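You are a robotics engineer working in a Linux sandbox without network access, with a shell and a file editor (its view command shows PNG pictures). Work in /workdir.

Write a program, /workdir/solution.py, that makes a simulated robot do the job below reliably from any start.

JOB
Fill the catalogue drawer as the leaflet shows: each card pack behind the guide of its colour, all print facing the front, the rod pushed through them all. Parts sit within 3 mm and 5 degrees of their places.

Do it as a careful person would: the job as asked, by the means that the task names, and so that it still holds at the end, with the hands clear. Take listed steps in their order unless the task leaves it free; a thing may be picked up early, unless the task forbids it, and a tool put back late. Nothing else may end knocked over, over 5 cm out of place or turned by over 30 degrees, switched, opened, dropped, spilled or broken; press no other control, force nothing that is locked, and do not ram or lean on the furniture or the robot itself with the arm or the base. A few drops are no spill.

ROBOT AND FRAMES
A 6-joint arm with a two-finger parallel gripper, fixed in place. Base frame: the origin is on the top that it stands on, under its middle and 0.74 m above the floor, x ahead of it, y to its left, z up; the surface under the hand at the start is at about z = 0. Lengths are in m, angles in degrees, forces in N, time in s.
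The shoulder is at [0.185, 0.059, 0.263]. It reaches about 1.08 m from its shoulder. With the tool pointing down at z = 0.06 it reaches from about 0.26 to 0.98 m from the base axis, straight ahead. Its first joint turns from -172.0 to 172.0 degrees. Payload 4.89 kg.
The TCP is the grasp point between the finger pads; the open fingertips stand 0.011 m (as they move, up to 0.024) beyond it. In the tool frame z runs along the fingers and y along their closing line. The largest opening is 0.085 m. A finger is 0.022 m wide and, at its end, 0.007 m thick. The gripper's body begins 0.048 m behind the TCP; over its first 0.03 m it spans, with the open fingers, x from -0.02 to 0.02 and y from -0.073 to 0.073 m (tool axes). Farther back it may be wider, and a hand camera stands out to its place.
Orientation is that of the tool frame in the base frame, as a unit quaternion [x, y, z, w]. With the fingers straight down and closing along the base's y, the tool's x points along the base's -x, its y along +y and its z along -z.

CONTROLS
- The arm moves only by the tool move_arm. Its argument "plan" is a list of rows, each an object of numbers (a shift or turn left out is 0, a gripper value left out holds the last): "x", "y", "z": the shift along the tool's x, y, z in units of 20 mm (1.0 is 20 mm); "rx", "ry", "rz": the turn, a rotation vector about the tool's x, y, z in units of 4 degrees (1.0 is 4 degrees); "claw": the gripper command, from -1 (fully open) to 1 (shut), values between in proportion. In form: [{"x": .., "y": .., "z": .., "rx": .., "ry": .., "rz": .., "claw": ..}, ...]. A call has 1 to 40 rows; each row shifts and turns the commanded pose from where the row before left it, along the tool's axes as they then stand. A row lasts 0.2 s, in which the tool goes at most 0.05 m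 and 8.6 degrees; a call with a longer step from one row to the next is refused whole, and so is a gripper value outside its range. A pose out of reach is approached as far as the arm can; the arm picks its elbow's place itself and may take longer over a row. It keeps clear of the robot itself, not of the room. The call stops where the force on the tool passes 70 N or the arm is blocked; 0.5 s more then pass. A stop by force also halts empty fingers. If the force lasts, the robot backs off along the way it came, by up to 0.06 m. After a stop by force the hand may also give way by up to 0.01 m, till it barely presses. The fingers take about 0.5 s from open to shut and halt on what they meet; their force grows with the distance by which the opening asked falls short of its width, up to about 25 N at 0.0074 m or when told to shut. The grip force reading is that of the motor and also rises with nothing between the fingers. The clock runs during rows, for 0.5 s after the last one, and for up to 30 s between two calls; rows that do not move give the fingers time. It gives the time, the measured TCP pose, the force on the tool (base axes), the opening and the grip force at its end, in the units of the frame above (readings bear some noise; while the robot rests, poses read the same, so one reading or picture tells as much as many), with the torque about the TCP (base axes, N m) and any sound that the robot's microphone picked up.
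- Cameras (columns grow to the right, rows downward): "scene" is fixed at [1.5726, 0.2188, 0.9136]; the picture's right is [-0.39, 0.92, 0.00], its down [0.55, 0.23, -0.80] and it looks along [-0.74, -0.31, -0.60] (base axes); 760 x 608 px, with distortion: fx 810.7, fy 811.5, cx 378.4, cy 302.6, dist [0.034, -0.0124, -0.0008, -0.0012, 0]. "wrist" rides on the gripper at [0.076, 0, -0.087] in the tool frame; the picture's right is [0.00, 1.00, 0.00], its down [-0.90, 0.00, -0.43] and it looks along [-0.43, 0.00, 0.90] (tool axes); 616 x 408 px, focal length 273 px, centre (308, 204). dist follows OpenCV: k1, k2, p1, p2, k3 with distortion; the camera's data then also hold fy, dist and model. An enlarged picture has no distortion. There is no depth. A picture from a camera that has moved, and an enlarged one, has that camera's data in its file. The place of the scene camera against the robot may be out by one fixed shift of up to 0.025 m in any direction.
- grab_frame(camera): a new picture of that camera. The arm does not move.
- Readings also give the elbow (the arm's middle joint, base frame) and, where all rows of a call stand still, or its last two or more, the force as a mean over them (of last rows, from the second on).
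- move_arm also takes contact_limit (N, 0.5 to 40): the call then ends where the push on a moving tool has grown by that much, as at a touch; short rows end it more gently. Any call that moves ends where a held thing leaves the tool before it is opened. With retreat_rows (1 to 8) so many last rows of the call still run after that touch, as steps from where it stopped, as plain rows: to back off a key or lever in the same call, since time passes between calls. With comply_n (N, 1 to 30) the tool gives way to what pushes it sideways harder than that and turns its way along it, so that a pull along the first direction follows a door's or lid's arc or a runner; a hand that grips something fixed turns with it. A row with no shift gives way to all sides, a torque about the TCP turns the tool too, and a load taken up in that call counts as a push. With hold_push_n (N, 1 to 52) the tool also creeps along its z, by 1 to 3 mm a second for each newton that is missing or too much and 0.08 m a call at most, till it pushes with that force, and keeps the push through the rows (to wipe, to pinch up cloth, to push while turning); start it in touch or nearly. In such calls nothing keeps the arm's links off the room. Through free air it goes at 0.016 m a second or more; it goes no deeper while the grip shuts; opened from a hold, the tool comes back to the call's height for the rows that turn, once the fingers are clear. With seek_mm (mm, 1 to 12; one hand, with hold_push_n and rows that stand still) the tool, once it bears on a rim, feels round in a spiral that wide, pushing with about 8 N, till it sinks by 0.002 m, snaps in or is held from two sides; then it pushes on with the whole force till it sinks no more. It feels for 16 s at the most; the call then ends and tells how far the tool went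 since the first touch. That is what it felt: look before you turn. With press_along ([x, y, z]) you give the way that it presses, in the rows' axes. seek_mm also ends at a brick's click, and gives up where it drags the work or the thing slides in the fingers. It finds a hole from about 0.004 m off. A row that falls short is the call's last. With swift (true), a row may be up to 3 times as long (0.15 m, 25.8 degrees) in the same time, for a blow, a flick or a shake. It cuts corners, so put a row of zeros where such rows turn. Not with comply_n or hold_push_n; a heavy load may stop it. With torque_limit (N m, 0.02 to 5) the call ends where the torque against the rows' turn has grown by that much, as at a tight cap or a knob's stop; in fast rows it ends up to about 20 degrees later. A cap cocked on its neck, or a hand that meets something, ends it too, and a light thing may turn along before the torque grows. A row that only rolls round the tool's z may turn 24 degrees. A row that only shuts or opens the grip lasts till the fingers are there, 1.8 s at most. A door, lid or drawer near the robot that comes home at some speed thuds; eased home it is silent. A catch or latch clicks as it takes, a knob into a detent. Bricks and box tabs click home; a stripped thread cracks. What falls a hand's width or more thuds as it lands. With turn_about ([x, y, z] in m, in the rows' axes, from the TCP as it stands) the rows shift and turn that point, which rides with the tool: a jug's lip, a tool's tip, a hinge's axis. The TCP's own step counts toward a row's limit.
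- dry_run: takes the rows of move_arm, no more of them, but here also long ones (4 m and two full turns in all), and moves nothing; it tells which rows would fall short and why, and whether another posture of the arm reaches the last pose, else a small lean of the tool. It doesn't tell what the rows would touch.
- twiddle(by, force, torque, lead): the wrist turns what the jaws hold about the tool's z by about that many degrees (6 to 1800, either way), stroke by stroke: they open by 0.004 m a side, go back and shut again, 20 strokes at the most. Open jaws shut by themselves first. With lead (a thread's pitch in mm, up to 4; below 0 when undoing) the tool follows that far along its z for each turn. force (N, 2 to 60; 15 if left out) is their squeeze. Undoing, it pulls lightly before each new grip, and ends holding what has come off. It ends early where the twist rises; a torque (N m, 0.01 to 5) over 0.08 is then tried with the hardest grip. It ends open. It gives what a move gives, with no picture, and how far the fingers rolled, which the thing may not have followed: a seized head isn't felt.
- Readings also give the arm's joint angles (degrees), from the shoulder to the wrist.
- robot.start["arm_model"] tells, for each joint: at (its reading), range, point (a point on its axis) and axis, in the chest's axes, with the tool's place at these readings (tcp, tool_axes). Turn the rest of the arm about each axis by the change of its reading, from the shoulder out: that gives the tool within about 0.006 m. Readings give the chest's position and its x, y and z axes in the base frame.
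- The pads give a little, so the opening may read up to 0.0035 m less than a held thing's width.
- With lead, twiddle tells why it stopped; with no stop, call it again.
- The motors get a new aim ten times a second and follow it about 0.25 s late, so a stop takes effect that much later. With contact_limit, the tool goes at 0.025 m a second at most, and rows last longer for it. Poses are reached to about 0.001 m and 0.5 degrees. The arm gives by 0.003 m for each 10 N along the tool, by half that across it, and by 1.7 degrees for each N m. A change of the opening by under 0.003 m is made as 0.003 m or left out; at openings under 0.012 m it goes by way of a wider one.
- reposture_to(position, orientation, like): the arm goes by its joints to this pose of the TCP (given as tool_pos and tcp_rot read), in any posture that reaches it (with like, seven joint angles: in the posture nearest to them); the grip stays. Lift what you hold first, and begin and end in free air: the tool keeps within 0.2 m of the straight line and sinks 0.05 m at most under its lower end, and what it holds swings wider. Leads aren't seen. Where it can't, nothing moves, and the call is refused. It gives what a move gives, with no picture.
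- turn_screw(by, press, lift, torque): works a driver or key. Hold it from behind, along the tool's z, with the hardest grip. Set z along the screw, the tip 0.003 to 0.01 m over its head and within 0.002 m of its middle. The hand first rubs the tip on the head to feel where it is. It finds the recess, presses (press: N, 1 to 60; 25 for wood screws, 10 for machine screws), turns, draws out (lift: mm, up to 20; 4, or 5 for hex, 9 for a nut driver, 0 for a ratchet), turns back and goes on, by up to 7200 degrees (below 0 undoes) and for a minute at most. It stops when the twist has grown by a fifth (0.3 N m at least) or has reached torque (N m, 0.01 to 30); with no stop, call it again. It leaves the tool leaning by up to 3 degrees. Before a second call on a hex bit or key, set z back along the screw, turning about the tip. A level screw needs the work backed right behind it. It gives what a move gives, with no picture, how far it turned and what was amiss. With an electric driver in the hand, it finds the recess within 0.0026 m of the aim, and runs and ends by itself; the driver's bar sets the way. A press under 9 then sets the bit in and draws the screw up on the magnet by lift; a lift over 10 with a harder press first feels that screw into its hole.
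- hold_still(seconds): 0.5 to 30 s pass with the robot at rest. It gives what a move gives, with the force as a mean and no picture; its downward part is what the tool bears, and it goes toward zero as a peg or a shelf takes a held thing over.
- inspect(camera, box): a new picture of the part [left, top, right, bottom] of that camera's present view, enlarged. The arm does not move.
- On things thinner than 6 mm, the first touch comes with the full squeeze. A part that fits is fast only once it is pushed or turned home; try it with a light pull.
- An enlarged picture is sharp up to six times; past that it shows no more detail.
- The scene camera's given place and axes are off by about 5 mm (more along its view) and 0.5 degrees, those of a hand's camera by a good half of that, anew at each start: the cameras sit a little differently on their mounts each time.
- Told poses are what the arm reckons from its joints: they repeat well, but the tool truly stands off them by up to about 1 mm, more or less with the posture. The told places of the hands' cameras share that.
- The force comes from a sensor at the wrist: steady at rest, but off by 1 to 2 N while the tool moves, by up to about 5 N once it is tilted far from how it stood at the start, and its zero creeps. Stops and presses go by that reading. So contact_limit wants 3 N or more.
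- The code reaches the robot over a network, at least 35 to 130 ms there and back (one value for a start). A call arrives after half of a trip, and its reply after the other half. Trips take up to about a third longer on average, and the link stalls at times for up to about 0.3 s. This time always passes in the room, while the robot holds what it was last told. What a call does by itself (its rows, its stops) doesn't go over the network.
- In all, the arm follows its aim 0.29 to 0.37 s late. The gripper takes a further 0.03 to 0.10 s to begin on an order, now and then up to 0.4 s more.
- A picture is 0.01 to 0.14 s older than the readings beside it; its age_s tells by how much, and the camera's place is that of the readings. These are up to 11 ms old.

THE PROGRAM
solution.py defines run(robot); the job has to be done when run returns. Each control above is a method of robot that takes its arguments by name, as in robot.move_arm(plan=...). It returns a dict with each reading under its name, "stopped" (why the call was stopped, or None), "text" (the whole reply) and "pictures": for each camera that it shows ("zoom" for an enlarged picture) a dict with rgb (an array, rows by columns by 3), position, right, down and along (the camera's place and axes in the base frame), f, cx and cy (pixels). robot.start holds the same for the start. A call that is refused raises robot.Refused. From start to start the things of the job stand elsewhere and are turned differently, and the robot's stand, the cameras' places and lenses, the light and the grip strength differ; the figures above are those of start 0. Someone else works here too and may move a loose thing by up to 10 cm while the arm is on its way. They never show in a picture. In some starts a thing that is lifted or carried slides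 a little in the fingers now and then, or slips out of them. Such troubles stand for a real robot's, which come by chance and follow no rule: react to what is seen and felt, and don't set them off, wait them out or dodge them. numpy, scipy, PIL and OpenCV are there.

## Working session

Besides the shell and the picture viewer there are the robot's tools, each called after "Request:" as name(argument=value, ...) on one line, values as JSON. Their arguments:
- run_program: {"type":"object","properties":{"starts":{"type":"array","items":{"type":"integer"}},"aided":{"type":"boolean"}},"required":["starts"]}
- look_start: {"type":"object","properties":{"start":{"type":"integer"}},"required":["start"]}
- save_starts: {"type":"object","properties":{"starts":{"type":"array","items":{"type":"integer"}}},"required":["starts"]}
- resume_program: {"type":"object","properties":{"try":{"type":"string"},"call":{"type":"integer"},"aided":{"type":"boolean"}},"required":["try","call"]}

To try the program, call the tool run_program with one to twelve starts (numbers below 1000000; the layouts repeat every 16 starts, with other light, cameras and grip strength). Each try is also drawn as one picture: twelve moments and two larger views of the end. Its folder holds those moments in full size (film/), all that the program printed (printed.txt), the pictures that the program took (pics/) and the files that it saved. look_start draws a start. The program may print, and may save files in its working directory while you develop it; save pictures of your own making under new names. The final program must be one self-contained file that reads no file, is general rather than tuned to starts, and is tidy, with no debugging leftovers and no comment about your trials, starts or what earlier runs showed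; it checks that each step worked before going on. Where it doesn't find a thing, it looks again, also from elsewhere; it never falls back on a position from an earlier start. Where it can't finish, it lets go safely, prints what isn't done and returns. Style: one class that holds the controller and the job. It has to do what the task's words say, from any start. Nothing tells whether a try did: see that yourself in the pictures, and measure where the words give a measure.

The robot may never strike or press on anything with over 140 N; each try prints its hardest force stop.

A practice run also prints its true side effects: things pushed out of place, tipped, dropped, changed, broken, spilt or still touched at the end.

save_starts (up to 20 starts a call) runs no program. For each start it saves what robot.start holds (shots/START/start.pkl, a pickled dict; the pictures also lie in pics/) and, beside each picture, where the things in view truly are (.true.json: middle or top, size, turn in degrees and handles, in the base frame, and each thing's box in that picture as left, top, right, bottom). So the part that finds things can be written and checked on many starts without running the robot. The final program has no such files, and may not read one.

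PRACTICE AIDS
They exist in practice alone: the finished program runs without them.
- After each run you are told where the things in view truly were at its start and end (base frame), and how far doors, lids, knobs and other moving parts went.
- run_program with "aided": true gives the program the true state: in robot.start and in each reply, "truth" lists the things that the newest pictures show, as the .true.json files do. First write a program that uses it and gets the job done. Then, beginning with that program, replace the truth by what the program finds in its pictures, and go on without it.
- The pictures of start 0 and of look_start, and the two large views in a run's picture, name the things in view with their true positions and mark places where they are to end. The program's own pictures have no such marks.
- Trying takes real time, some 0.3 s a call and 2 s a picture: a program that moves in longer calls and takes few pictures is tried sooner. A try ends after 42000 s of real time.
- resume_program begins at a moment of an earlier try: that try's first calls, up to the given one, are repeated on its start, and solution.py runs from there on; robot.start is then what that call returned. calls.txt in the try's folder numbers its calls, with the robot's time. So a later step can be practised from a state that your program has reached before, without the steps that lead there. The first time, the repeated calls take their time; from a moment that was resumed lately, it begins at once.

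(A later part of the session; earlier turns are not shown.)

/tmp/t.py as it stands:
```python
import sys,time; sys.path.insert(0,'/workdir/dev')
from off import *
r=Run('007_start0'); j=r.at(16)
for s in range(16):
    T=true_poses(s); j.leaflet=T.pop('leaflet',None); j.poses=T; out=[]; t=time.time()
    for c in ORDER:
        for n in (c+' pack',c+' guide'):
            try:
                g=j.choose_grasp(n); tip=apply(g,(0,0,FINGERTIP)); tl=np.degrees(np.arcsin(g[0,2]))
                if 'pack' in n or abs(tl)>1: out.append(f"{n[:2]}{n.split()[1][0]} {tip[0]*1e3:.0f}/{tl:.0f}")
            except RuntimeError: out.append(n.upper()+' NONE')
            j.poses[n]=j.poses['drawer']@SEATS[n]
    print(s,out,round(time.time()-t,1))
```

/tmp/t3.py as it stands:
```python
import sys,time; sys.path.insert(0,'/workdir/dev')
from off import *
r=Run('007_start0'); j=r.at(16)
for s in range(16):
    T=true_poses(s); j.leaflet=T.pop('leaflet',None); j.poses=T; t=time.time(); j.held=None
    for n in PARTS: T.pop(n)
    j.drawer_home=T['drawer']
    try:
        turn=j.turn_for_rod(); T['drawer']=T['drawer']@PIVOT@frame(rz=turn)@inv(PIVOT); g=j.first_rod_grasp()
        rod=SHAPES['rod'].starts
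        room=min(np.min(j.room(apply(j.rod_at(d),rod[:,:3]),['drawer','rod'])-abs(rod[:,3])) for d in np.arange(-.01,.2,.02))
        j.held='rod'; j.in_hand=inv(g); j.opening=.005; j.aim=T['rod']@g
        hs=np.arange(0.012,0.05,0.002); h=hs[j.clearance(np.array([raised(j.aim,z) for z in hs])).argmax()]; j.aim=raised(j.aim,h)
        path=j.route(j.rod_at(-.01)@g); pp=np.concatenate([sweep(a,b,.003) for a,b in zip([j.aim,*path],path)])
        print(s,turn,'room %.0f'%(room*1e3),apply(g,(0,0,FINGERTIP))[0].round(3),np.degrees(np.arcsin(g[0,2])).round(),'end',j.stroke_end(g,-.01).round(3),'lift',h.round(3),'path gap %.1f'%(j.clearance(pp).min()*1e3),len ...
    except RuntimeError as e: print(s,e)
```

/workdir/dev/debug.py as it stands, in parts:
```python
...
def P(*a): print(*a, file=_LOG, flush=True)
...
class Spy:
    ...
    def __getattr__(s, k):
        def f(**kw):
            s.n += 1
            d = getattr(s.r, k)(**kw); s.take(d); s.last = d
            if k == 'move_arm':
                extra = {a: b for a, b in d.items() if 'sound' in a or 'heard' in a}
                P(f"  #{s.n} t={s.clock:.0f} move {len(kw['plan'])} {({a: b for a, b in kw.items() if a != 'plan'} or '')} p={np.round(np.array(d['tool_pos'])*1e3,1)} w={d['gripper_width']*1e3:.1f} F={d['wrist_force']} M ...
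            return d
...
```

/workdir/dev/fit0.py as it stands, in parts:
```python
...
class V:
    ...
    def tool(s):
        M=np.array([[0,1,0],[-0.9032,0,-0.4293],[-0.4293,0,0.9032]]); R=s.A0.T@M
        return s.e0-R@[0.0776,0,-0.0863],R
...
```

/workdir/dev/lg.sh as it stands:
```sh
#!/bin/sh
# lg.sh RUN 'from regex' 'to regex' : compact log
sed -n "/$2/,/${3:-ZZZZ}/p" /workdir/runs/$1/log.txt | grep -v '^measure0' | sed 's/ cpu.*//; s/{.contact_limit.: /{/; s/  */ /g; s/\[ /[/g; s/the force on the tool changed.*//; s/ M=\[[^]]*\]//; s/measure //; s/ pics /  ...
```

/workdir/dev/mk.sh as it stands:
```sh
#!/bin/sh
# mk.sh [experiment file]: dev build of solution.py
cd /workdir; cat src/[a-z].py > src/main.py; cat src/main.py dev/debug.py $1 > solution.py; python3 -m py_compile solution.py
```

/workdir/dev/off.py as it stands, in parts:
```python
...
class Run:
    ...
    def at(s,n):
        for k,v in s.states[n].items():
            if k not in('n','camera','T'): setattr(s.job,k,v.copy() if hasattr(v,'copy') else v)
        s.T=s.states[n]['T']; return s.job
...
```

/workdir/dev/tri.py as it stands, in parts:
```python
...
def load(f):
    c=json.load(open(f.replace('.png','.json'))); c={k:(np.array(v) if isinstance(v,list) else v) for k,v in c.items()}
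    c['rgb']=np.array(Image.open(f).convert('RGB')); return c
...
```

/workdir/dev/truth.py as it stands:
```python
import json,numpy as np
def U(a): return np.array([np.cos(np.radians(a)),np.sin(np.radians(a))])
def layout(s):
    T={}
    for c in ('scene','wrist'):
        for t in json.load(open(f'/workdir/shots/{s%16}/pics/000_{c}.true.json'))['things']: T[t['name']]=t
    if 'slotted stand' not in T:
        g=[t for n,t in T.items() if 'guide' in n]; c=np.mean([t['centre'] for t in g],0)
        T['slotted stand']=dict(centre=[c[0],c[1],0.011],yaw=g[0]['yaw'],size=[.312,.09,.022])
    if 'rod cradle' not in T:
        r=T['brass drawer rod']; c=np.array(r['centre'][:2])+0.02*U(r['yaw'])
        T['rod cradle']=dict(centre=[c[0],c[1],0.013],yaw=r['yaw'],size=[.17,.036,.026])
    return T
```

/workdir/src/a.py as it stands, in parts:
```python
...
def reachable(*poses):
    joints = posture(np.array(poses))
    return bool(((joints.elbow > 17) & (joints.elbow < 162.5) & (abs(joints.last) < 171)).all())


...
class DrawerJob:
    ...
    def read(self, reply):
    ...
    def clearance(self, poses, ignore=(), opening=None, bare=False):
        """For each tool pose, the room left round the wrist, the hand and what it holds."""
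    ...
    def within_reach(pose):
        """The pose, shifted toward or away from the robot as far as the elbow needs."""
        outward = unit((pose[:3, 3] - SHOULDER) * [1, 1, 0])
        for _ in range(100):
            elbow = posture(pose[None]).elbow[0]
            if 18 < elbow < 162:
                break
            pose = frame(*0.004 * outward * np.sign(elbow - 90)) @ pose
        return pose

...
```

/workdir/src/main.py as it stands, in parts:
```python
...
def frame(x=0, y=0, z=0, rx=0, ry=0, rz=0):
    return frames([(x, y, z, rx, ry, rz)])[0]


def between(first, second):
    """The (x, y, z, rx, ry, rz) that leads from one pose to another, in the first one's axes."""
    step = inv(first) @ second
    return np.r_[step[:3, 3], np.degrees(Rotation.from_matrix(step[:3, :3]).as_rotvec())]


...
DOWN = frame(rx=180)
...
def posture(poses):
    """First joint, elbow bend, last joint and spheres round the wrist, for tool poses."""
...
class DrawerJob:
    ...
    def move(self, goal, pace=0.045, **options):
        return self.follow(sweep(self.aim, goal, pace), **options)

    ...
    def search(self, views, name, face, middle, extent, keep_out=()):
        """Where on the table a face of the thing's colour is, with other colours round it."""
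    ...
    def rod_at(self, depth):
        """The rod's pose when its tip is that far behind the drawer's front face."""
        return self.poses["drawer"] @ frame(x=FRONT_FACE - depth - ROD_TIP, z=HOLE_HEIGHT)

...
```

Request:
run_program(starts=[16,17,18,19,20,21], aided=true)

```text
start 16: the program ran to its end; ended at 597 s after 339 calls; force stops 0; side effects: none; picture: runs/020_start16/film.png
truly, at the start (base frame, m): catalogue drawer middle [0.495, -0.215, 0.044], turned 180.0 degrees; green card pack middle [0.719, -0.214, 0.038], turned -180.0 degrees; green guide board middle [0.118, -0.299, 0.053], turned -178.0 degrees; pink card pack middle [0.86, -0.043, 0.038], turned 143.0 degrees; pink guide board middle [0.277, -0.263, 0.053], turned -178.0 degrees; yellow card pack middle [0.746, -0.355, 0.038], turned 166.0 degrees; yellow guide board middle [0.279, -0.323, 0.053], turned -178.0 degrees; blue card pack middle [0.921, -0.413, 0.038], turned 158.0 degrees; blue guide board middle [0.117, -0.269, 0.053], turned -178.0 degrees; white card pack middle [0.573, -0.096, 0.038], turned -11.0 degrees; white guide board middle [0.119, -0.329, 0.053], turned -178.0 degrees; orange card pack middle [0.922, -0.194, 0.038], turned 146.0 degrees; orange guide board middle [0.278, -0.293, 0.053], turned -178.0 degrees; brass drawer rod middle [0.352, -0.052, 0.022], turned 167.0 degrees; leaflet middle [0.546, -0.515, 0.133], turned -178.0 degrees; slotted stand middle [0.198, -0.296, 0.011], turned -178.0 degrees
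truly, at the end (base frame, m): catalogue drawer middle [0.495, -0.215, 0.044], turned -180.0 degrees; green card pack middle [0.424, -0.215, 0.044], turned -90.0 degrees; green guide board middle [0.407, -0.215, 0.054], turned -90.0 degrees; pink card pack middle [0.456, -0.215, 0.044], turned -90.0 degrees; pink guide board middle [0.44, -0.216, 0.054], turned -90.0 degrees; yellow card pack middle [0.489, -0.215, 0.044], turned -90.0 degrees; yellow guide board middle [0.473, -0.216, 0.054], turned -90.0 degrees; blue card pack middle [0.523, -0.216, 0.044], turned -90.0 degrees; blue guide board middle [0.506, -0.214, 0.054], turned -90.0 degrees; white card pack middle [0.556, -0.215, 0.044], turned -90.0 degrees; white guide board middle [0.538, -0.216, 0.054], turned -90.0 degrees; orange card pack middle [0.589, -0.216, 0.044], turned -90.0 degrees; orange guide board middle [0.571, -0.216, 0.054], turned -90.0 degrees; brass drawer rod middle [0.352, -0.052, 0.022], turned 167.0 degrees; rod cradle middle [0.332, -0.047, 0.013], turned 167.0 degrees; slotted stand middle [0.198, -0.296, 0.011], turned -178.0 degrees
Trying again: the rod is in the fingers' way.
Trying again: the rod is in the fingers' way.
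Stopping: the rod is in the fingers' way.
Not in place: rod.

start 17: the program ran to its end; ended at 627 s after 361 calls; force stops 0; side effects: none; picture: runs/020_start17/film.png
truly, at the start (base frame, m): catalogue drawer middle [0.492, -0.298, 0.044], turned 177.0 degrees; green card pack middle [0.694, -0.292, 0.038], turned 177.0 degrees; green guide board middle [0.116, -0.338, 0.053], turned 178.0 degrees; pink card pack middle [0.916, -0.124, 0.038], turned -147.0 degrees; pink guide board middle [0.277, -0.314, 0.053], turned 178.0 degrees; yellow card pack middle [0.722, -0.377, 0.038], turned 152.0 degrees; yellow guide board middle [0.274, -0.374, 0.053], turned 178.0 degrees; blue card pack middle [0.863, -0.368, 0.038], turned -27.0 degrees; blue guide board middle [0.117, -0.308, 0.053], turned 178.0 degrees; white card pack middle [0.73, -0.165, 0.038], turned -179.0 degrees; white guide board middle [0.114, -0.368, 0.053], turned 178.0 degrees; orange card pack middle [0.857, -0.264, 0.038], turned -160.0 degrees; orange guide board middle [0.275, -0.344, 0.053], turned 178.0 degrees; brass drawer rod middle [0.335, -0.072, 0.022], turned -151.0 degrees; rod cradle middle [0.317, -0.082, 0.013], turned -151.0 degrees
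truly, at the end (base frame, m): catalogue drawer middle [0.489, -0.29, 0.044], turned 173.0 degrees; green card pack middle [0.418, -0.282, 0.044], turned -97.0 degrees; green guide board middle [0.402, -0.28, 0.054], turned -97.0 degrees; pink card pack middle [0.451, -0.286, 0.044], turned -97.0 degrees; pink guide board middle [0.434, -0.284, 0.054], turned -97.0 degrees; yellow card pack middle [0.483, -0.289, 0.044], turned -97.0 degrees; yellow guide board middle [0.467, -0.287, 0.054], turned -97.0 degrees; blue card pack middle [0.516, -0.292, 0.044], turned -97.0 degrees; blue guide board middle [0.5, -0.291, 0.054], turned -97.0 degrees; white card pack middle [0.549, -0.298, 0.044], turned -97.0 degrees; white guide board middle [0.533, -0.295, 0.054], turned -97.0 degrees; orange card pack middle [0.582, -0.302, 0.044], turned -97.0 degrees; orange guide board middle [0.566, -0.3, 0.054], turned -97.0 degrees; brass drawer rod middle [0.335, -0.072, 0.022], turned -151.0 degrees; rod cradle middle [0.317, -0.082, 0.013], turned -151.0 degrees; slotted stand middle [0.196, -0.341, 0.011], turned 178.0 degrees
Trying again: the rod is in the fingers' way.
Trying again: the rod is in the fingers' way.
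Stopping: the rod is in the fingers' way.
Not in place: rod.

start 18: the program ran to its end; ended at 657 s after 380 calls; force stops 0; side effects: none; picture: runs/020_start18/film.png
truly, at the start (base frame, m): catalogue drawer middle [0.462, -0.297, 0.044], turned 176.0 degrees; green card pack middle [0.677, -0.296, 0.038], turned 165.0 degrees; green guide board middle [0.081, -0.295, 0.053], turned 178.0 degrees; pink card pack middle [0.85, -0.113, 0.038], turned 58.0 degrees; pink guide board middle [0.242, -0.272, 0.053], turned 178.0 degrees; yellow card pack middle [0.667, -0.383, 0.038], turned 178.0 degrees; yellow guide board middle [0.239, -0.332, 0.053], turned 178.0 degrees; blue card pack middle [0.927, -0.363, 0.038], turned 170.0 degrees; blue guide board middle [0.082, -0.265, 0.053], turned 178.0 degrees; white card pack middle [0.681, -0.103, 0.038], turned 162.0 degrees; white guide board middle [0.079, -0.325, 0.053], turned 178.0 degrees; orange card pack middle [0.755, -0.204, 0.038], turned -176.0 degrees; orange guide board middle [0.24, -0.302, 0.053], turned 178.0 degrees; brass drawer rod middle [0.329, -0.045, 0.022], turned -156.0 degrees; rod cradle middle [0.31, -0.053, 0.013], turned -156.0 degrees
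truly, at the end (base frame, m): catalogue drawer middle [0.599, -0.255, 0.044], turned -167.0 degrees; green card pack middle [0.529, -0.272, 0.044], turned -77.0 degrees; green guide board middle [0.513, -0.275, 0.054], turned -77.0 degrees; pink card pack middle [0.563, -0.264, 0.044], turned -77.0 degrees; pink guide board middle [0.545, -0.268, 0.054], turned 103.0 degrees; yellow card pack middle [0.593, -0.256, 0.044], turned -77.0 degrees; yellow guide board middle [0.577, -0.261, 0.054], turned -77.0 degrees; blue card pack middle [0.625, -0.25, 0.044], turned -78.0 degrees; blue guide board middle [0.609, -0.253, 0.054], turned -77.0 degrees; white card pack middle [0.659, -0.242, 0.044], turned -77.0 degrees; white guide board middle [0.642, -0.245, 0.054], turned -77.0 degrees; orange card pack middle [0.691, -0.235, 0.044], turned -77.0 degrees; orange guide board middle [0.674, -0.239, 0.054], turned -77.0 degrees; brass drawer rod middle [0.527, -0.207, 0.084], turned -67.0 degrees; leaflet middle [0.621, -0.535, 0.133], turned -175.0 degrees; rod cradle middle [0.31, -0.053, 0.013], turned -156.0 degrees
Trying again: the green pack slipped out of the fingers.
Trying again: the arm was stopped on its way.
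Trying again: the drawer isn't where it was.
Stopping: the rod slipped out of the fingers.
Not in place: rod.

start 19: the program ran to its end; ended at 528 s after 307 calls; force stops 0; side effects: none; picture: runs/020_start19/film.png
truly, at the start (base frame, m): catalogue drawer middle [0.436, -0.288, 0.044], turned -171.0 degrees; green card pack middle [0.669, -0.295, 0.038], turned -179.0 degrees; green guide board middle [0.018, -0.324, 0.053], turned -176.0 degrees; pink card pack middle [0.787, -0.119, 0.038], turned 147.0 degrees; pink guide board middle [0.176, -0.283, 0.053], turned -176.0 degrees; yellow card pack middle [0.636, -0.382, 0.038], turned 125.0 degrees; yellow guide board middle [0.18, -0.343, 0.053], turned -176.0 degrees; blue card pack middle [0.777, -0.443, 0.038], turned 156.0 degrees; blue guide board middle [0.016, -0.294, 0.053], turned -176.0 degrees; white card pack middle [0.51, -0.072, 0.038], turned -144.0 degrees; white guide board middle [0.02, -0.353, 0.053], turned -176.0 degrees; orange card pack middle [0.817, -0.34, 0.038], turned 149.0 degrees; orange guide board middle [0.178, -0.313, 0.053], turned -176.0 degrees; brass drawer rod middle [0.26, -0.132, 0.022], turned -164.0 degrees; rod cradle middle [0.241, -0.136, 0.013], turned -164.0 degrees; leaflet middle [0.461, -0.561, 0.133], turned -178.0 degrees
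truly, at the end (base frame, m): catalogue drawer middle [0.436, -0.288, 0.044], turned -171.0 degrees; green card pack middle [0.365, -0.302, 0.044], turned -81.0 degrees; green guide board middle [0.349, -0.302, 0.054], turned -81.0 degrees; pink card pack middle [0.397, -0.295, 0.044], turned -81.0 degrees; pink guide board middle [0.382, -0.297, 0.054], turned -81.0 degrees; yellow card pack middle [0.43, -0.289, 0.044], turned -81.0 degrees; yellow guide board middle [0.414, -0.293, 0.054], turned -81.0 degrees; blue card pack middle [0.462, -0.283, 0.044], turned -80.0 degrees; blue guide board middle [0.446, -0.286, 0.054], turned -81.0 degrees; white card pack middle [0.495, -0.279, 0.044], turned -81.0 degrees; white guide board middle [0.479, -0.282, 0.054], turned -81.0 degrees; orange card pack middle [0.528, -0.274, 0.044], turned -80.0 degrees; orange guide board middle [0.511, -0.277, 0.054], turned -81.0 degrees; brass drawer rod middle [0.26, -0.132, 0.022], turned -164.0 degrees; rod cradle middle [0.241, -0.136, 0.013], turned -164.0 degrees; slotted stand middle [0.098, -0.318, 0.011], turned -176.0 degrees
Trying again: the arm was stopped on its way.
Trying again: the arm was stopped on its way.
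Stopping: the arm was stopped on its way.
Not in place: rod.

start 20: the program ran to its end; ended at 680 s after 378 calls; force stops 0; side effects: none; picture: runs/020_start20/film.png
truly, at the start (base frame, m): catalogue drawer middle [0.5, -0.284, 0.044], turned 177.0 degrees; green card pack middle [0.731, -0.289, 0.038], turned 176.0 degrees; green guide board middle [0.116, -0.293, 0.053], turned 165.0 degrees; pink card pack middle [0.84, -0.071, 0.038], turned -68.0 degrees; pink guide board middle [0.279, -0.307, 0.053], turned 165.0 degrees; yellow card pack middle [0.7, -0.364, 0.038], turned 179.0 degrees; yellow guide board middle [0.263, -0.365, 0.053], turned 165.0 degrees; blue card pack middle [0.853, -0.461, 0.038], turned 18.0 degrees; blue guide board middle [0.124, -0.264, 0.053], turned 165.0 degrees; white card pack middle [0.713, -0.196, 0.038], turned 176.0 degrees; white guide board middle [0.108, -0.322, 0.053], turned 165.0 degrees; orange card pack middle [0.904, -0.247, 0.038], turned -175.0 degrees; orange guide board middle [0.271, -0.336, 0.053], turned 165.0 degrees; brass drawer rod middle [0.334, -0.037, 0.022], turned 157.0 degrees; leaflet middle [0.5, -0.547, 0.133], turned 179.0 degrees; slotted stand middle [0.194, -0.314, 0.011], turned 165.0 degrees
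truly, at the end (base frame, m): catalogue drawer middle [0.497, -0.273, 0.044], turned 172.0 degrees; green card pack middle [0.426, -0.262, 0.044], turned -98.0 degrees; green guide board middle [0.409, -0.261, 0.054], turned -98.0 degrees; pink card pack middle [0.458, -0.268, 0.044], turned -98.0 degrees; pink guide board middle [0.442, -0.266, 0.054], turned -98.0 degrees; yellow card pack middle [0.491, -0.273, 0.044], turned -98.0 degrees; yellow guide board middle [0.474, -0.27, 0.054], turned -98.0 degrees; blue card pack middle [0.525, -0.276, 0.044], turned -99.0 degrees; blue guide board middle [0.507, -0.275, 0.054], turned -98.0 degrees; white card pack middle [0.557, -0.281, 0.044], turned -98.0 degrees; white guide board middle [0.54, -0.279, 0.054], turned -98.0 degrees; orange card pack middle [0.589, -0.285, 0.044], turned -98.0 degrees; orange guide board middle [0.574, -0.283, 0.054], turned -98.0 degrees; brass drawer rod middle [0.334, -0.037, 0.022], turned 157.0 degrees; rod cradle middle [0.316, -0.029, 0.013], turned 157.0 degrees; slotted stand middle [0.194, -0.314, 0.011], turned 165.0 degrees
Trying again: the rod is in the fingers' way.
Trying again: the arm was stopped on its way.
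Stopping: the arm was stopped on its way.
Not in place: rod.

start 21: the program ran to its end; ended at 428 s after 248 calls; force stops 0; side effects: none; picture: runs/020_start21/film.png
truly, at the start (base frame, m): catalogue drawer middle [0.486, -0.33, 0.044], turned 175.0 degrees; green card pack middle [0.752, -0.359, 0.038], turned -179.0 degrees; green guide board middle [0.102, -0.348, 0.053], turned 178.0 degrees; pink card pack middle [0.828, -0.147, 0.038], turned -17.0 degrees; pink guide board middle [0.263, -0.324, 0.053], turned 178.0 degrees; yellow card pack middle [0.736, -0.412, 0.038], turned 174.0 degrees; yellow guide board middle [0.261, -0.384, 0.053], turned 178.0 degrees; blue card pack middle [0.888, -0.5, 0.038], turned -178.0 degrees; blue guide board middle [0.103, -0.318, 0.053], turned 178.0 degrees; white card pack middle [0.717, -0.241, 0.038], turned 36.0 degrees; white guide board middle [0.101, -0.378, 0.053], turned 178.0 degrees; orange card pack middle [0.897, -0.324, 0.038], turned 13.0 degrees; orange guide board middle [0.262, -0.354, 0.053], turned 178.0 degrees; brass drawer rod middle [0.369, -0.134, 0.022], turned 158.0 degrees; leaflet middle [0.483, -0.601, 0.133], turned -179.0 degrees; rod cradle middle [0.35, -0.126, 0.013], turned 158.0 degrees
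truly, at the end (base frame, m): catalogue drawer middle [0.486, -0.33, 0.044], turned 175.0 degrees; green card pack middle [0.752, -0.359, 0.038], turned -179.0 degrees; green guide board middle [0.102, -0.348, 0.053], turned 178.0 degrees; pink card pack middle [0.828, -0.147, 0.038], turned -17.0 degrees; pink guide board middle [0.263, -0.324, 0.053], turned 178.0 degrees; yellow card pack middle [0.48, -0.329, 0.044], turned -95.0 degrees; yellow guide board middle [0.463, -0.328, 0.054], turned -95.0 degrees; blue card pack middle [0.513, -0.332, 0.044], turned -95.0 degrees; blue guide board middle [0.496, -0.33, 0.054], turned -95.0 degrees; white card pack middle [0.546, -0.335, 0.044], turned -95.0 degrees; white guide board middle [0.529, -0.334, 0.054], turned -95.0 degrees; orange card pack middle [0.579, -0.337, 0.044], turned -95.0 degrees; orange guide board middle [0.562, -0.337, 0.054], turned -95.0 degrees; brass drawer rod middle [0.369, -0.134, 0.022], turned 158.0 degrees; rod cradle middle [0.35, -0.126, 0.013], turned 158.0 degrees; slotted stand middle [0.182, -0.351, 0.011], turned 178.0 degrees
Trying again: the pink pack isn't where it was.
Trying again: the pink pack isn't to be seen.
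Stopping: the pink pack isn't where it was.
Not in place: pink pack, pink guide, green pack, green guide, rod.
```

```bash
cd /workdir; for s in 16 17 20; do echo "== $s"; dev/lg.sh 020_start$s "pick ..rod" '^!' | head -9; done; for s in 18 19 20; do echo "== $s"; grep -B3 -m1 "stopped on its way" runs/020_start$s/log.txt | cut -c1-420; done
```

```text
== 16
> pick ['rod'] (after call 309)
 #310 t=520 move 1 p=[539.5 -264.4 217.3] w=14.8 F=[-0.3, 0.1, 0.4] 
 #311 t=527 move 33 p=[331.2 -49. 80.6] w=14.8 F=[0.0, -0.9, 1.0] 
rod [312] match 0.73 moved [-1.39 -0.11 -0.32 -0. 0.1 -0.03] ERR [1.2 -0.1 0.4] yaw 0.4 tilt 15
 #313 t=529 move 9 {4} p=[332.2 -48.8 61.9] w=14.8 F=[0.0, -0.9, 0.8] 
! pick: RuntimeError("the rod is in the fingers' way")
> pick ['rod'] (after call 322)
 #323 t=554 move 1 p=[538.1 -266. 217.1] w=14.8 F=[-0.1, 0.1, 0.3] 
 #324 t=561 move 33 p=[332.4 -47. 80.6] w=14.8 F=[0.2, -0.7, 0.8] 
== 17
> pick ['rod'] (after call 331)
 #332 t=569 move 1 p=[457.5 -230.8 218.4] w=14.7 F=[-0.1, -1.1, -0.1] 
 #333 t=571 move 7 p=[318.9 -82.9 81.9] w=14.7 F=[0.9, -0.7, 0.1] 
rod [334] match 0.79 moved [-0.53 -0.42 -0.23 0. 0.08 0.15] ERR [0.5 -0.4 0.3] yaw 0.2 tilt 15
 #335 t=572 move 9 {4} p=[318.7 -83.1 79. ] w=14.7 F=[0.3, -0.8, 0.0] 
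! pick: RuntimeError("the rod is in the fingers' way")
> pick ['rod'] (after call 344)
 #345 t=592 move 1 p=[519.4 -339.6 217.1] w=14.7 F=[0.0, 0.1, 0.0] 
 #346 t=599 move 28 p=[318. -84.3 80.8] w=14.7 F=[0.0, -0.4, 0.0] 
== 20
> pick ['rod'] (after call 352)
 #353 t=611 move 1 p=[501.1 -232.8 217.5] w=15.0 F=[1.8, -0.8, 0.0] 
 #354 t=614 move 14 p=[327.8 -37. 83.5] w=15.0 F=[1.6, -0.5, 0.8] 
rod [355] match 0.72 moved [-1.58 0.27 -0.2 0. 0.08 -0.22] ERR [2.2 -1. 0.2] yaw -0.2 tilt 15
 #356 t=615 move 9 {4} p=[328. -37.2 83.6] w=15.0 F=[1.6, -0.9, 0.7] 
! pick: RuntimeError("the rod is in the fingers' way")
> pick ['rod'] (after call 365)
 #366 t=640 move 1 p=[522.4 -324.3 215.3] w=15.0 F=[0.1, -0.1, 0.5] 
 #367 t=648 move 34 p=[327.7 -38.4 81.1] w=15.0 F=[1.9, -1.1, 1.0] 
== 18
measure rod pics [358, 359] match 0.90 moved [ 3.95  0.09  0.42 -0.   -0.15  0.27] ERR [ 1.8 -1.9  1.3] yaw -0.0 tilt 15 cpu 0.1
HOLD rod tool in part [ 13.16   0.   -17.43  -0.     0.14   0.26] vs seat [-10.62   0.26 121.37   0.15   0.1  140.92]
  #361 t=624 move 23  p=[ 219.7 -230.4   48. ] w=4.5 F=[-0.9, -0.2, -1.0] M=[-0.01, -0.2, 0.01]  
! start_rod: RuntimeError('the arm was stopped on its way')
== 19
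> locate_rod [] (after call 300)
  #301 t=517 move 5  p=[ 259.6 -155.8  148.5] w=5.9 F=[1.5, 0.2, 0.4] M=[0.0, 0.22, 0.01]  
  #303 t=521 move 20  p=[ 252.  -125.   148.5] w=5.9 F=[1.1, -0.1, 0.1] M=[0.03, 0.16, -0.01]  
! locate_rod: RuntimeError('the arm was stopped on its way')
== 20
> pick ['rod'] (after call 365)
  #366 t=640 move 1  p=[ 522.4 -324.3  215.3] w=15.0 F=[0.1, -0.1, 0.5] M=[0.02, 0.0, 0.01]  
  #367 t=648 move 34  p=[327.7 -38.4  81.1] w=15.0 F=[1.9, -1.1, 1.0] M=[0.19, 0.25, 0.01]  
! pick: RuntimeError('the arm was stopped on its way')
```

```bash
cd /workdir && cat > dev/x7.py <<'E'
def experiment(job):
    r=job.robot.r; out=[]
    job.move(frame(0.45,-0.2,0.33,rz=0)@DOWN)
    def dry(path):
        poses=np.array([job.aim,*path]); rows=[between(a,b)/[.02,.02,.02,4,4,4] for a,b in zip(poses,poses[1:])]
        d=r.dry_run(plan=[dict(zip(("x","y","z","rx","ry","rz"),map(float,w))) for w in rows]); return d
    for az in (0,-20,-40,-55,-70,-90):
      for z in (0.035,0.08,0.15,0.25):
        for tilt,turn in ((0,0),(0,90),(0,-90),(15,0),(30,0)):
            path=[frame(0.06,0,z,rz=az)@frame(x=rr,ry=tilt)@frame(rz=turn)@DOWN for rr in np.arange(0.34,0.13,-0.006)]
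            try: d=dry(path)
            except r.Refused as e: d=dict(text=str(e))
            out.append((az,z,tilt,turn,path,d)); P(az,z,tilt,turn,{k:v for k,v in d.items() if k!='pictures'})
    _pickle.dump(out,open('dry.pkl','wb'))
E
dev/mk.sh dev/x7.py; sed -i "s/d\['stopped'\] or '', extra or '')/d['stopped'] or '', extra or '', ' '.join(l for l in d['text'].splitlines() if 'short' in l or 'reach' in l or 'hear' in l or 'thud' in l)[:250])/" dev/debug.py
```

```text
(no output)
```

Request:
run_program(starts=[16], aided=true)

```text
start 16: the program ran to its end; ended at 13 s after 121 calls; force stops 0; side effects: none; picture: runs/021_start16/film.png
truly, at the start (base frame, m): catalogue drawer middle [0.495, -0.215, 0.044], turned 180.0 degrees; green card pack middle [0.719, -0.214, 0.038], turned -180.0 degrees; green guide board middle [0.118, -0.299, 0.053], turned -178.0 degrees; pink card pack middle [0.86, -0.043, 0.038], turned 143.0 degrees; pink guide board middle [0.277, -0.263, 0.053], turned -178.0 degrees; yellow card pack middle [0.746, -0.355, 0.038], turned 166.0 degrees; yellow guide board middle [0.279, -0.323, 0.053], turned -178.0 degrees; blue card pack middle [0.921, -0.413, 0.038], turned 158.0 degrees; blue guide board middle [0.117, -0.269, 0.053], turned -178.0 degrees; white card pack middle [0.573, -0.096, 0.038], turned -11.0 degrees; white guide board middle [0.119, -0.329, 0.053], turned -178.0 degrees; orange card pack middle [0.922, -0.194, 0.038], turned 146.0 degrees; orange guide board middle [0.278, -0.293, 0.053], turned -178.0 degrees; brass drawer rod middle [0.352, -0.052, 0.022], turned 167.0 degrees; leaflet middle [0.546, -0.515, 0.133], turned -178.0 degrees; slotted stand middle [0.198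, -0.296, 0.011], turned -178.0 degrees
truly, at the end (base frame, m): catalogue drawer middle [0.495, -0.215, 0.044], turned 180.0 degrees; green card pack middle [0.719, -0.214, 0.038], turned -180.0 degrees; green guide board middle [0.118, -0.299, 0.053], turned -178.0 degrees; pink card pack middle [0.86, -0.043, 0.038], turned 143.0 degrees; pink guide board middle [0.277, -0.263, 0.053], turned -178.0 degrees; yellow card pack middle [0.746, -0.355, 0.038], turned 166.0 degrees; yellow guide board middle [0.279, -0.323, 0.053], turned -178.0 degrees; blue card pack middle [0.921, -0.413, 0.038], turned 158.0 degrees; blue guide board middle [0.117, -0.269, 0.053], turned -178.0 degrees; white card pack middle [0.573, -0.096, 0.038], turned -11.0 degrees; white guide board middle [0.119, -0.329, 0.053], turned -178.0 degrees; orange card pack middle [0.922, -0.194, 0.038], turned 146.0 degrees; orange guide board middle [0.278, -0.293, 0.053], turned -178.0 degrees; brass drawer rod middle [0.352, -0.052, 0.022], turned 167.0 degrees; rod cradle middle [0.332, -0.047, 0.013], turned 167.0 degrees; leaflet middle [0.546, -0.515, 0.133], turned -178.0 degrees
```

```bash
cd /workdir && sed -n '2p;45p;110p' runs/021*/log.txt | cut -c1-900
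```

```text
0 0.035 0 0 {'stopped': None, 'text': "would fall short: row 12, 13, 14, 15, 16, 17, 18, 19, 20, 21, 22, 23, 24, 25, 26, 27, 28, 29, 30, 31, 32, 33, 34, 35 (row 12: the arm would meet the robot's body; short by 0.008 m and 0.0 degrees; no clear posture reaches the last pose from here; it does with the tool turned by [0.0, 15.0, 0.0] degrees about the base axes)", 'would fall short': "row 12, 13, 14, 15, 16, 17, 18, 19, 20, 21, 22, 23, 24, 25, 26, 27, 28, 29, 30, 31, 32, 33, 34, 35 (row 12: the arm would meet the robot's body; short by 0.008 m and 0.0 degrees; no clear posture reaches the last pose from here; it does with the tool turned by [0.0, 15.0, 0.0] degrees about the base axes)", 'truth': [{'name': 'catalogue drawer', 'centre': [0.495, -0.215, 0.044], 'size': [0.236, 0.154, 0.088], 'yaw': 180.0, 'tilt': 0, 'foot_top_z': [0.0, 0.088]}, {'name': 'green card pack', 'centre': [0.719, 
-40 0.035 15 0 {'stopped': None, 'text': "would fall short: row 23, 24, 25, 26, 27, 28, 29, 30, 31, 32, 33, 34, 35 (row 23: the arm would meet the robot's body; short by 0.007 m and 0.0 degrees; no clear posture reaches the last pose from here)", 'would fall short': "row 23, 24, 25, 26, 27, 28, 29, 30, 31, 32, 33, 34, 35 (row 23: the arm would meet the robot's body; short by 0.007 m and 0.0 degrees; no clear posture reaches the last pose from here)", 'truth': [{'name': 'catalogue drawer', 'centre': [0.495, -0.215, 0.044], 'size': [0.236, 0.154, 0.088], 'yaw': 180.0, 'tilt': 0, 'foot_top_z': [0.0, 0.088]}, {'name': 'green card pack', 'centre': [0.719, -0.214, 0.038], 'size': [0.125, 0.024, 0.075], 'yaw': -180.0, 'tilt': 0, 'foot_top_z': [0.0, 0.075]}, {'name': 'green guide board', 'centre': [0.118, -0.299, 0.053], 'size': [0.134, 0.003, 0.096], 'yaw': -178.0, 'tilt': 0, 'foot_top_z':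 [0.0
-90 0.08 15 0 {'stopped': None, 'text': "would fall short: row 1, 2, 3, 4, 5, 6, 7, 8, 9, 10, 11, 12, 13, 14, 15, 16, 17, 18, 19, 20, 21, 22, 23, 24, 25, 26, 27, 28, 29, 30, 31, 32, 33, 34, 35 (row 1: the arm would meet the robot's body; short by 0.01 m and 2.0 degrees; no clear posture reaches the last pose from here)", 'would fall short': "row 1, 2, 3, 4, 5, 6, 7, 8, 9, 10, 11, 12, 13, 14, 15, 16, 17, 18, 19, 20, 21, 22, 23, 24, 25, 26, 27, 28, 29, 30, 31, 32, 33, 34, 35 (row 1: the arm would meet the robot's body; short by 0.01 m and 2.0 degrees; no clear posture reaches the last pose from here)", 'truth': [{'name': 'catalogue drawer', 'centre': [0.495, -0.215, 0.044], 'size': [0.236, 0.154, 0.088], 'yaw': 180.0, 'tilt': 0, 'foot_top_z': [0.0, 0.088]}, {'name': 'green card pack', 'centre': [0.719, -0.214, 0.038], 'size': [0.125, 0.024, 0.075], 'yaw': -180.0, 'tilt': 0, 'foot_top_z': [
```

```bash
cd /workdir && cat > /tmp/t6.py <<'E'
import sys,re; sys.path.insert(0,'/workdir/dev')
from off import *
out=pickle.load(open('/workdir/runs/021_start16/dry.pkl','rb')); line={}
for az,z,tilt,turn,path,d in out:
    m=re.search(r'\(row (\d+): ([^;]*);',d['text'])
    if m:
        i=int(m[1])-1; p=posture(path[i][None]); s=f"{340-6*i}{m[2].split()[-1][:3]}/{p.elbow[0]:.0f}"
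    else: s='ok'
    line.setdefault((az,z),[]).append(s)
for k,v in line.items(): print(k,*v)
m=pickle.load(open('/workdir/shots/0/start.pkl','rb'))['arm_model']; print(m)
E
python3 /tmp/t6.py; python3 - <<'E'
from PIL import Image
import glob
a=Image.open(sorted(glob.glob('/workdir/runs/020_start20/film/*.png'))[-1]); b=Image.open(sorted(glob.glob('/workdir/runs/020_start19/film/*.png'))[-1]); print(a.size)
W=Image.new('RGB',(a.size[0]*2,a.size[1])); W.paste(a,(0,0)); W.paste(b,(a.size[0],0)); W.thumbnail((1400,1400)); W.save('/tmp/o.png')
E
```

```text
(0, 0.035) 274bod/161 274bod/161 340sho/150 208bod/161 148bod/160
(0, 0.08) 268bod/160 268bod/160 340sho/149 202bod/159 136bod/160
(0, 0.15) 220bod/159 220bod/159 340sho/145 148bod/159 ok
(0, 0.25) 184bod/148 184bod/148 340sho/135 154bod/144 136bod/141
(-20, 0.035) 274bod/161 274bod/161 340sho/150 208bod/161 148bod/160
(-20, 0.08) 268bod/160 268bod/160 340sho/149 202bod/159 136bod/160
(-20, 0.15) 220bod/159 220bod/159 340sho/145 148bod/159 ok
(-20, 0.25) 184bod/148 184bod/148 340sho/135 154bod/144 136bod/141
(-40, 0.035) 274bod/161 274bod/161 340sho/150 208bod/161 166bod/157
(-40, 0.08) 268bod/160 268bod/160 340sho/149 202bod/159 172bod/154
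(-40, 0.15) 220bod/159 220bod/159 340sho/145 148bod/159 ok
(-40, 0.25) 184bod/148 184bod/148 340sho/135 154bod/144 136bod/141
(-55, 0.035) 274bod/161 274bod/161 340sho/150 226bod/158 220bod/148
(-55, 0.08) 268bod/160 268bod/160 340sho/149 238bod/154 238bod/144
(-55, 0.15) 226bod/159 226bod/159 340sho/145 148bod/159 ok
(-55, 0.25) 184bod/148 184bod/148 340sho/135 154bod/144 136bod/141
(-70, 0.035) 280bod/160 304bod/156 340sho/150 226bod/158 214bod/149
(-70, 0.08) 268bod/160 286bod/157 340sho/149 226bod/156 226bod/146
(-70, 0.15) 226bod/159 226bod/159 340sho/145 148bod/159 ok
(-70, 0.25) 184bod/148 184bod/148 340sho/135 154bod/144 136bod/141
(-90, 0.035) 340bod/150 340bod/150 340sho/150 328bod/141 268bod/140
(-90, 0.08) 340bod/149 340bod/149 340sho/149 340bod/138 274bod/138
(-90, 0.15) 340bod/145 340bod/145 340sho/145 340bod/134 280bod/133
(-90, 0.25) 340bod/135 340bod/135 340sho/135 340bod/126 292bod/123
{'at': [-64.61, 5.66, 0.0, 101.82, 107.55, 90.03, -64.71], 'range': [[-170.0, 170.0], [-95.0, 112.0], [0.0, 0.0], [2.0, 164.0], [-66.0, 273.0], [-170.0, 170.0], [-175.0, 175.0]], 'point': [[0.06, 0.0, 0.0], [0.1847, 0.0592, 0.0], [0.1847, 0.0592, 0.0], [0.0843, -0.0349, 0.423], [0.2446, -0.3727, 0.3052], [0.3594, -0.3182, 0.3052], [0.4023, -0.4087, 0.2053]], 'axis': [[0.0, 0.0, 1.0], [0.9034, 0.4288, 0.0], [0.0, 0.0, 0.0], [0.9034, 0.4288, 0.0], [-0.9034, -0.4288, 0.0], [-0.4288, 0.9034, -0.0012], [0.0, -0.0013, -1.0]], 'slides': [False, False, False, False, False, False, False], 'tcp': [0.4023, -0.4089, 0.0633], 'tool_axes': [[-1.0, -0.0017, 0.0], [-0.0017, 1.0, -0.0013], [0.0, -0.0013, -1.0]]}
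(640, 400)
```

View /tmp/o.png

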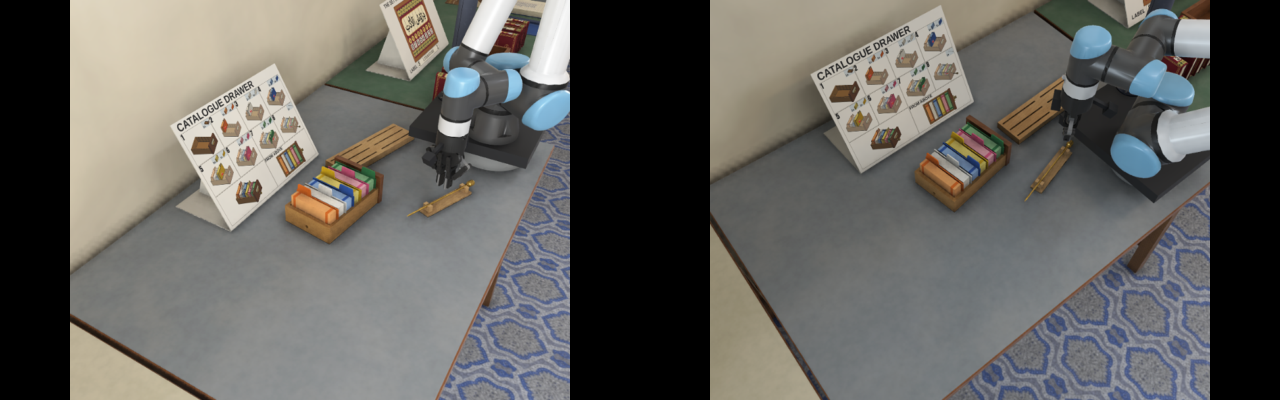

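```bash
cd /workdir && python3 - <<'E'
a=open('src/a.py').read()
a=a.replace("(joints.elbow < 162.5)","(joints.elbow < 157.5)").replace("if 18 < elbow < 162:","if 18 < elbow < 157:")
open('src/a.py','w').write(a)
E
cat > /tmp/t6.py <<'E'
import sys,re; sys.path.insert(0,'/workdir/dev')
from off import *
r=Run('014_start25'); j=r.at(20); j.poses={}; j.leaflet=None; j.opening=.085
out=pickle.load(open('/workdir/runs/021_start16/dry.pkl','rb')); line={}
for az,z,tilt,turn,path,d in out:
    m=re.search(r'\(row (\d+): ([^;]*); short by ([\d.]+)',d['text'])
    if turn==-90: continue
    if m:
        i=int(m[1])-1; p=posture(path[i][None]); s=f"{340-6*i}/{p.elbow[0]:.0f}/c{j.clearance(path[i][None])[0]*1e3:.0f}/s{float(m[3])*1e3:.0f}"
    else: s='ok'
    if az<=-40: line.setdefault((az,z),[]).append(s)
for k,v in line.items(): print(k,*v)
for run,n in (('020_start18',359),('020_start19',302),('020_start20',355)):
    r=Run(run); j=r.at(n); print(posture(j.tool[None]).elbow)
r=Run('020_start18'); j=r.at(360); g=j.rod_at(-.01)@inv(j.in_hand); print(g[:3,3],posture(g[None]).elbow,j.clearance(g[None]))
E
python3 /tmp/t6.py; python3 /tmp/t.py | grep -c NONE; python3 /tmp/t3.py
```

```text
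(-40, 0.035) 274/161/c31/s8 274/161/c31/s8 208/161/c16/s7 166/157/c-10/s7
(-40, 0.08) 268/160/c57/s3 268/160/c51/s3 202/159/c13/s4 172/154/c-10/s3
(-40, 0.15) 220/159/c40/s8 220/159/c29/s8 148/159/c9/s4 ok
(-40, 0.25) 184/148/c52/s6 184/148/c33/s5 154/144/c33/s8 136/141/c27/s5
(-55, 0.035) 274/161/c17/s8 274/161/c12/s8 226/158/c-11/s8 220/148/c-9/s5
(-55, 0.08) 268/160/c20/s4 268/160/c10/s4 238/154/c-7/s5 238/144/c-9/s6
(-55, 0.15) 226/159/c26/s3 226/159/c22/s3 148/159/c3/s5 ok
(-55, 0.25) 184/148/c63/s6 184/148/c27/s5 154/144/c42/s8 136/141/c34/s5
(-70, 0.035) 280/160/c-9/s3 304/156/c3/s5 226/158/c-14/s8 214/149/c-11/s7
(-70, 0.08) 268/160/c26/s4 286/157/c-5/s5 226/156/c-2/s4 226/146/c-6/s5
(-70, 0.15) 226/159/c27/s3 226/159/c26/s3 148/159/c6/s5 ok
(-70, 0.25) 184/148/c52/s7 184/148/c31/s5 154/144/c32/s8 136/141/c27/s5
(-90, 0.035) 340/150/c-23/s53 340/150/c-23/s53 328/141/c6/s8 268/140/c12/s3
(-90, 0.08) 340/149/c-23/s43 340/149/c-23/s44 340/138/c18/s10 274/138/c18/s5
(-90, 0.15) 340/145/c-23/s36 340/145/c-23/s35 340/134/c18/s23 280/133/c24/s8
(-90, 0.25) 340/135/c-23/s32 340/135/c-23/s32 340/126/c18/s26 292/123/c37/s4
[125.13]
[156.05]
[159.72]
[ 0.23 -0.21  0.04] [161.46] [0.01]
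0
0 0 room 22 -0.012 0.0 end 0.086 lift 0.05 path gap 10.1 21 0.5
1 -6 room 24 -0.02 0.0 end 0.078 lift 0.05 path gap 10.1 12 0.3
2 -18 room 25 -0.02 5.0 end 0.068 lift 0.05 path gap -0.1 11 1.1
3 there is no room for the rod in front of the drawer
4 -6 room 21 -0.02 0.0 end 0.078 lift 0.05 path gap 10.0 17 0.4
5 -10 room 22 0.02 0.0 end 0.118 lift 0.05 path gap 10.1 20 0.3
6 0 room 27 -0.004 10.0 end 0.074 lift 0.028 path gap 8.4 8 0.9
7 -4 room 28 -0.004 10.0 end 0.074 lift 0.018 path gap 10.1 10 0.3
8 2 room 25 -0.02 0.0 end 0.078 lift 0.05 path gap 10.1 17 0.4
9 -14 room 25 0.004 0.0 end 0.102 lift 0.046 path gap 10.0 9 0.3
10 0 room 32 -0.028 0.0 end 0.07 lift 0.03 path gap 10.1 12 0.3
11 there is no clear way for the arm
12 there is no room for the rod in front of the drawer
13 -12 room 25 0.012 0.0 end 0.11 lift 0.05 path gap 10.0 7 0.0
14 -4 room 24 0.02 0.0 end 0.118 lift 0.05 path gap 10.1 12 0.3
15 -20 room 27 -0.028 0.0 end 0.07 lift 0.038 path gap 10.1 4 0.0
```

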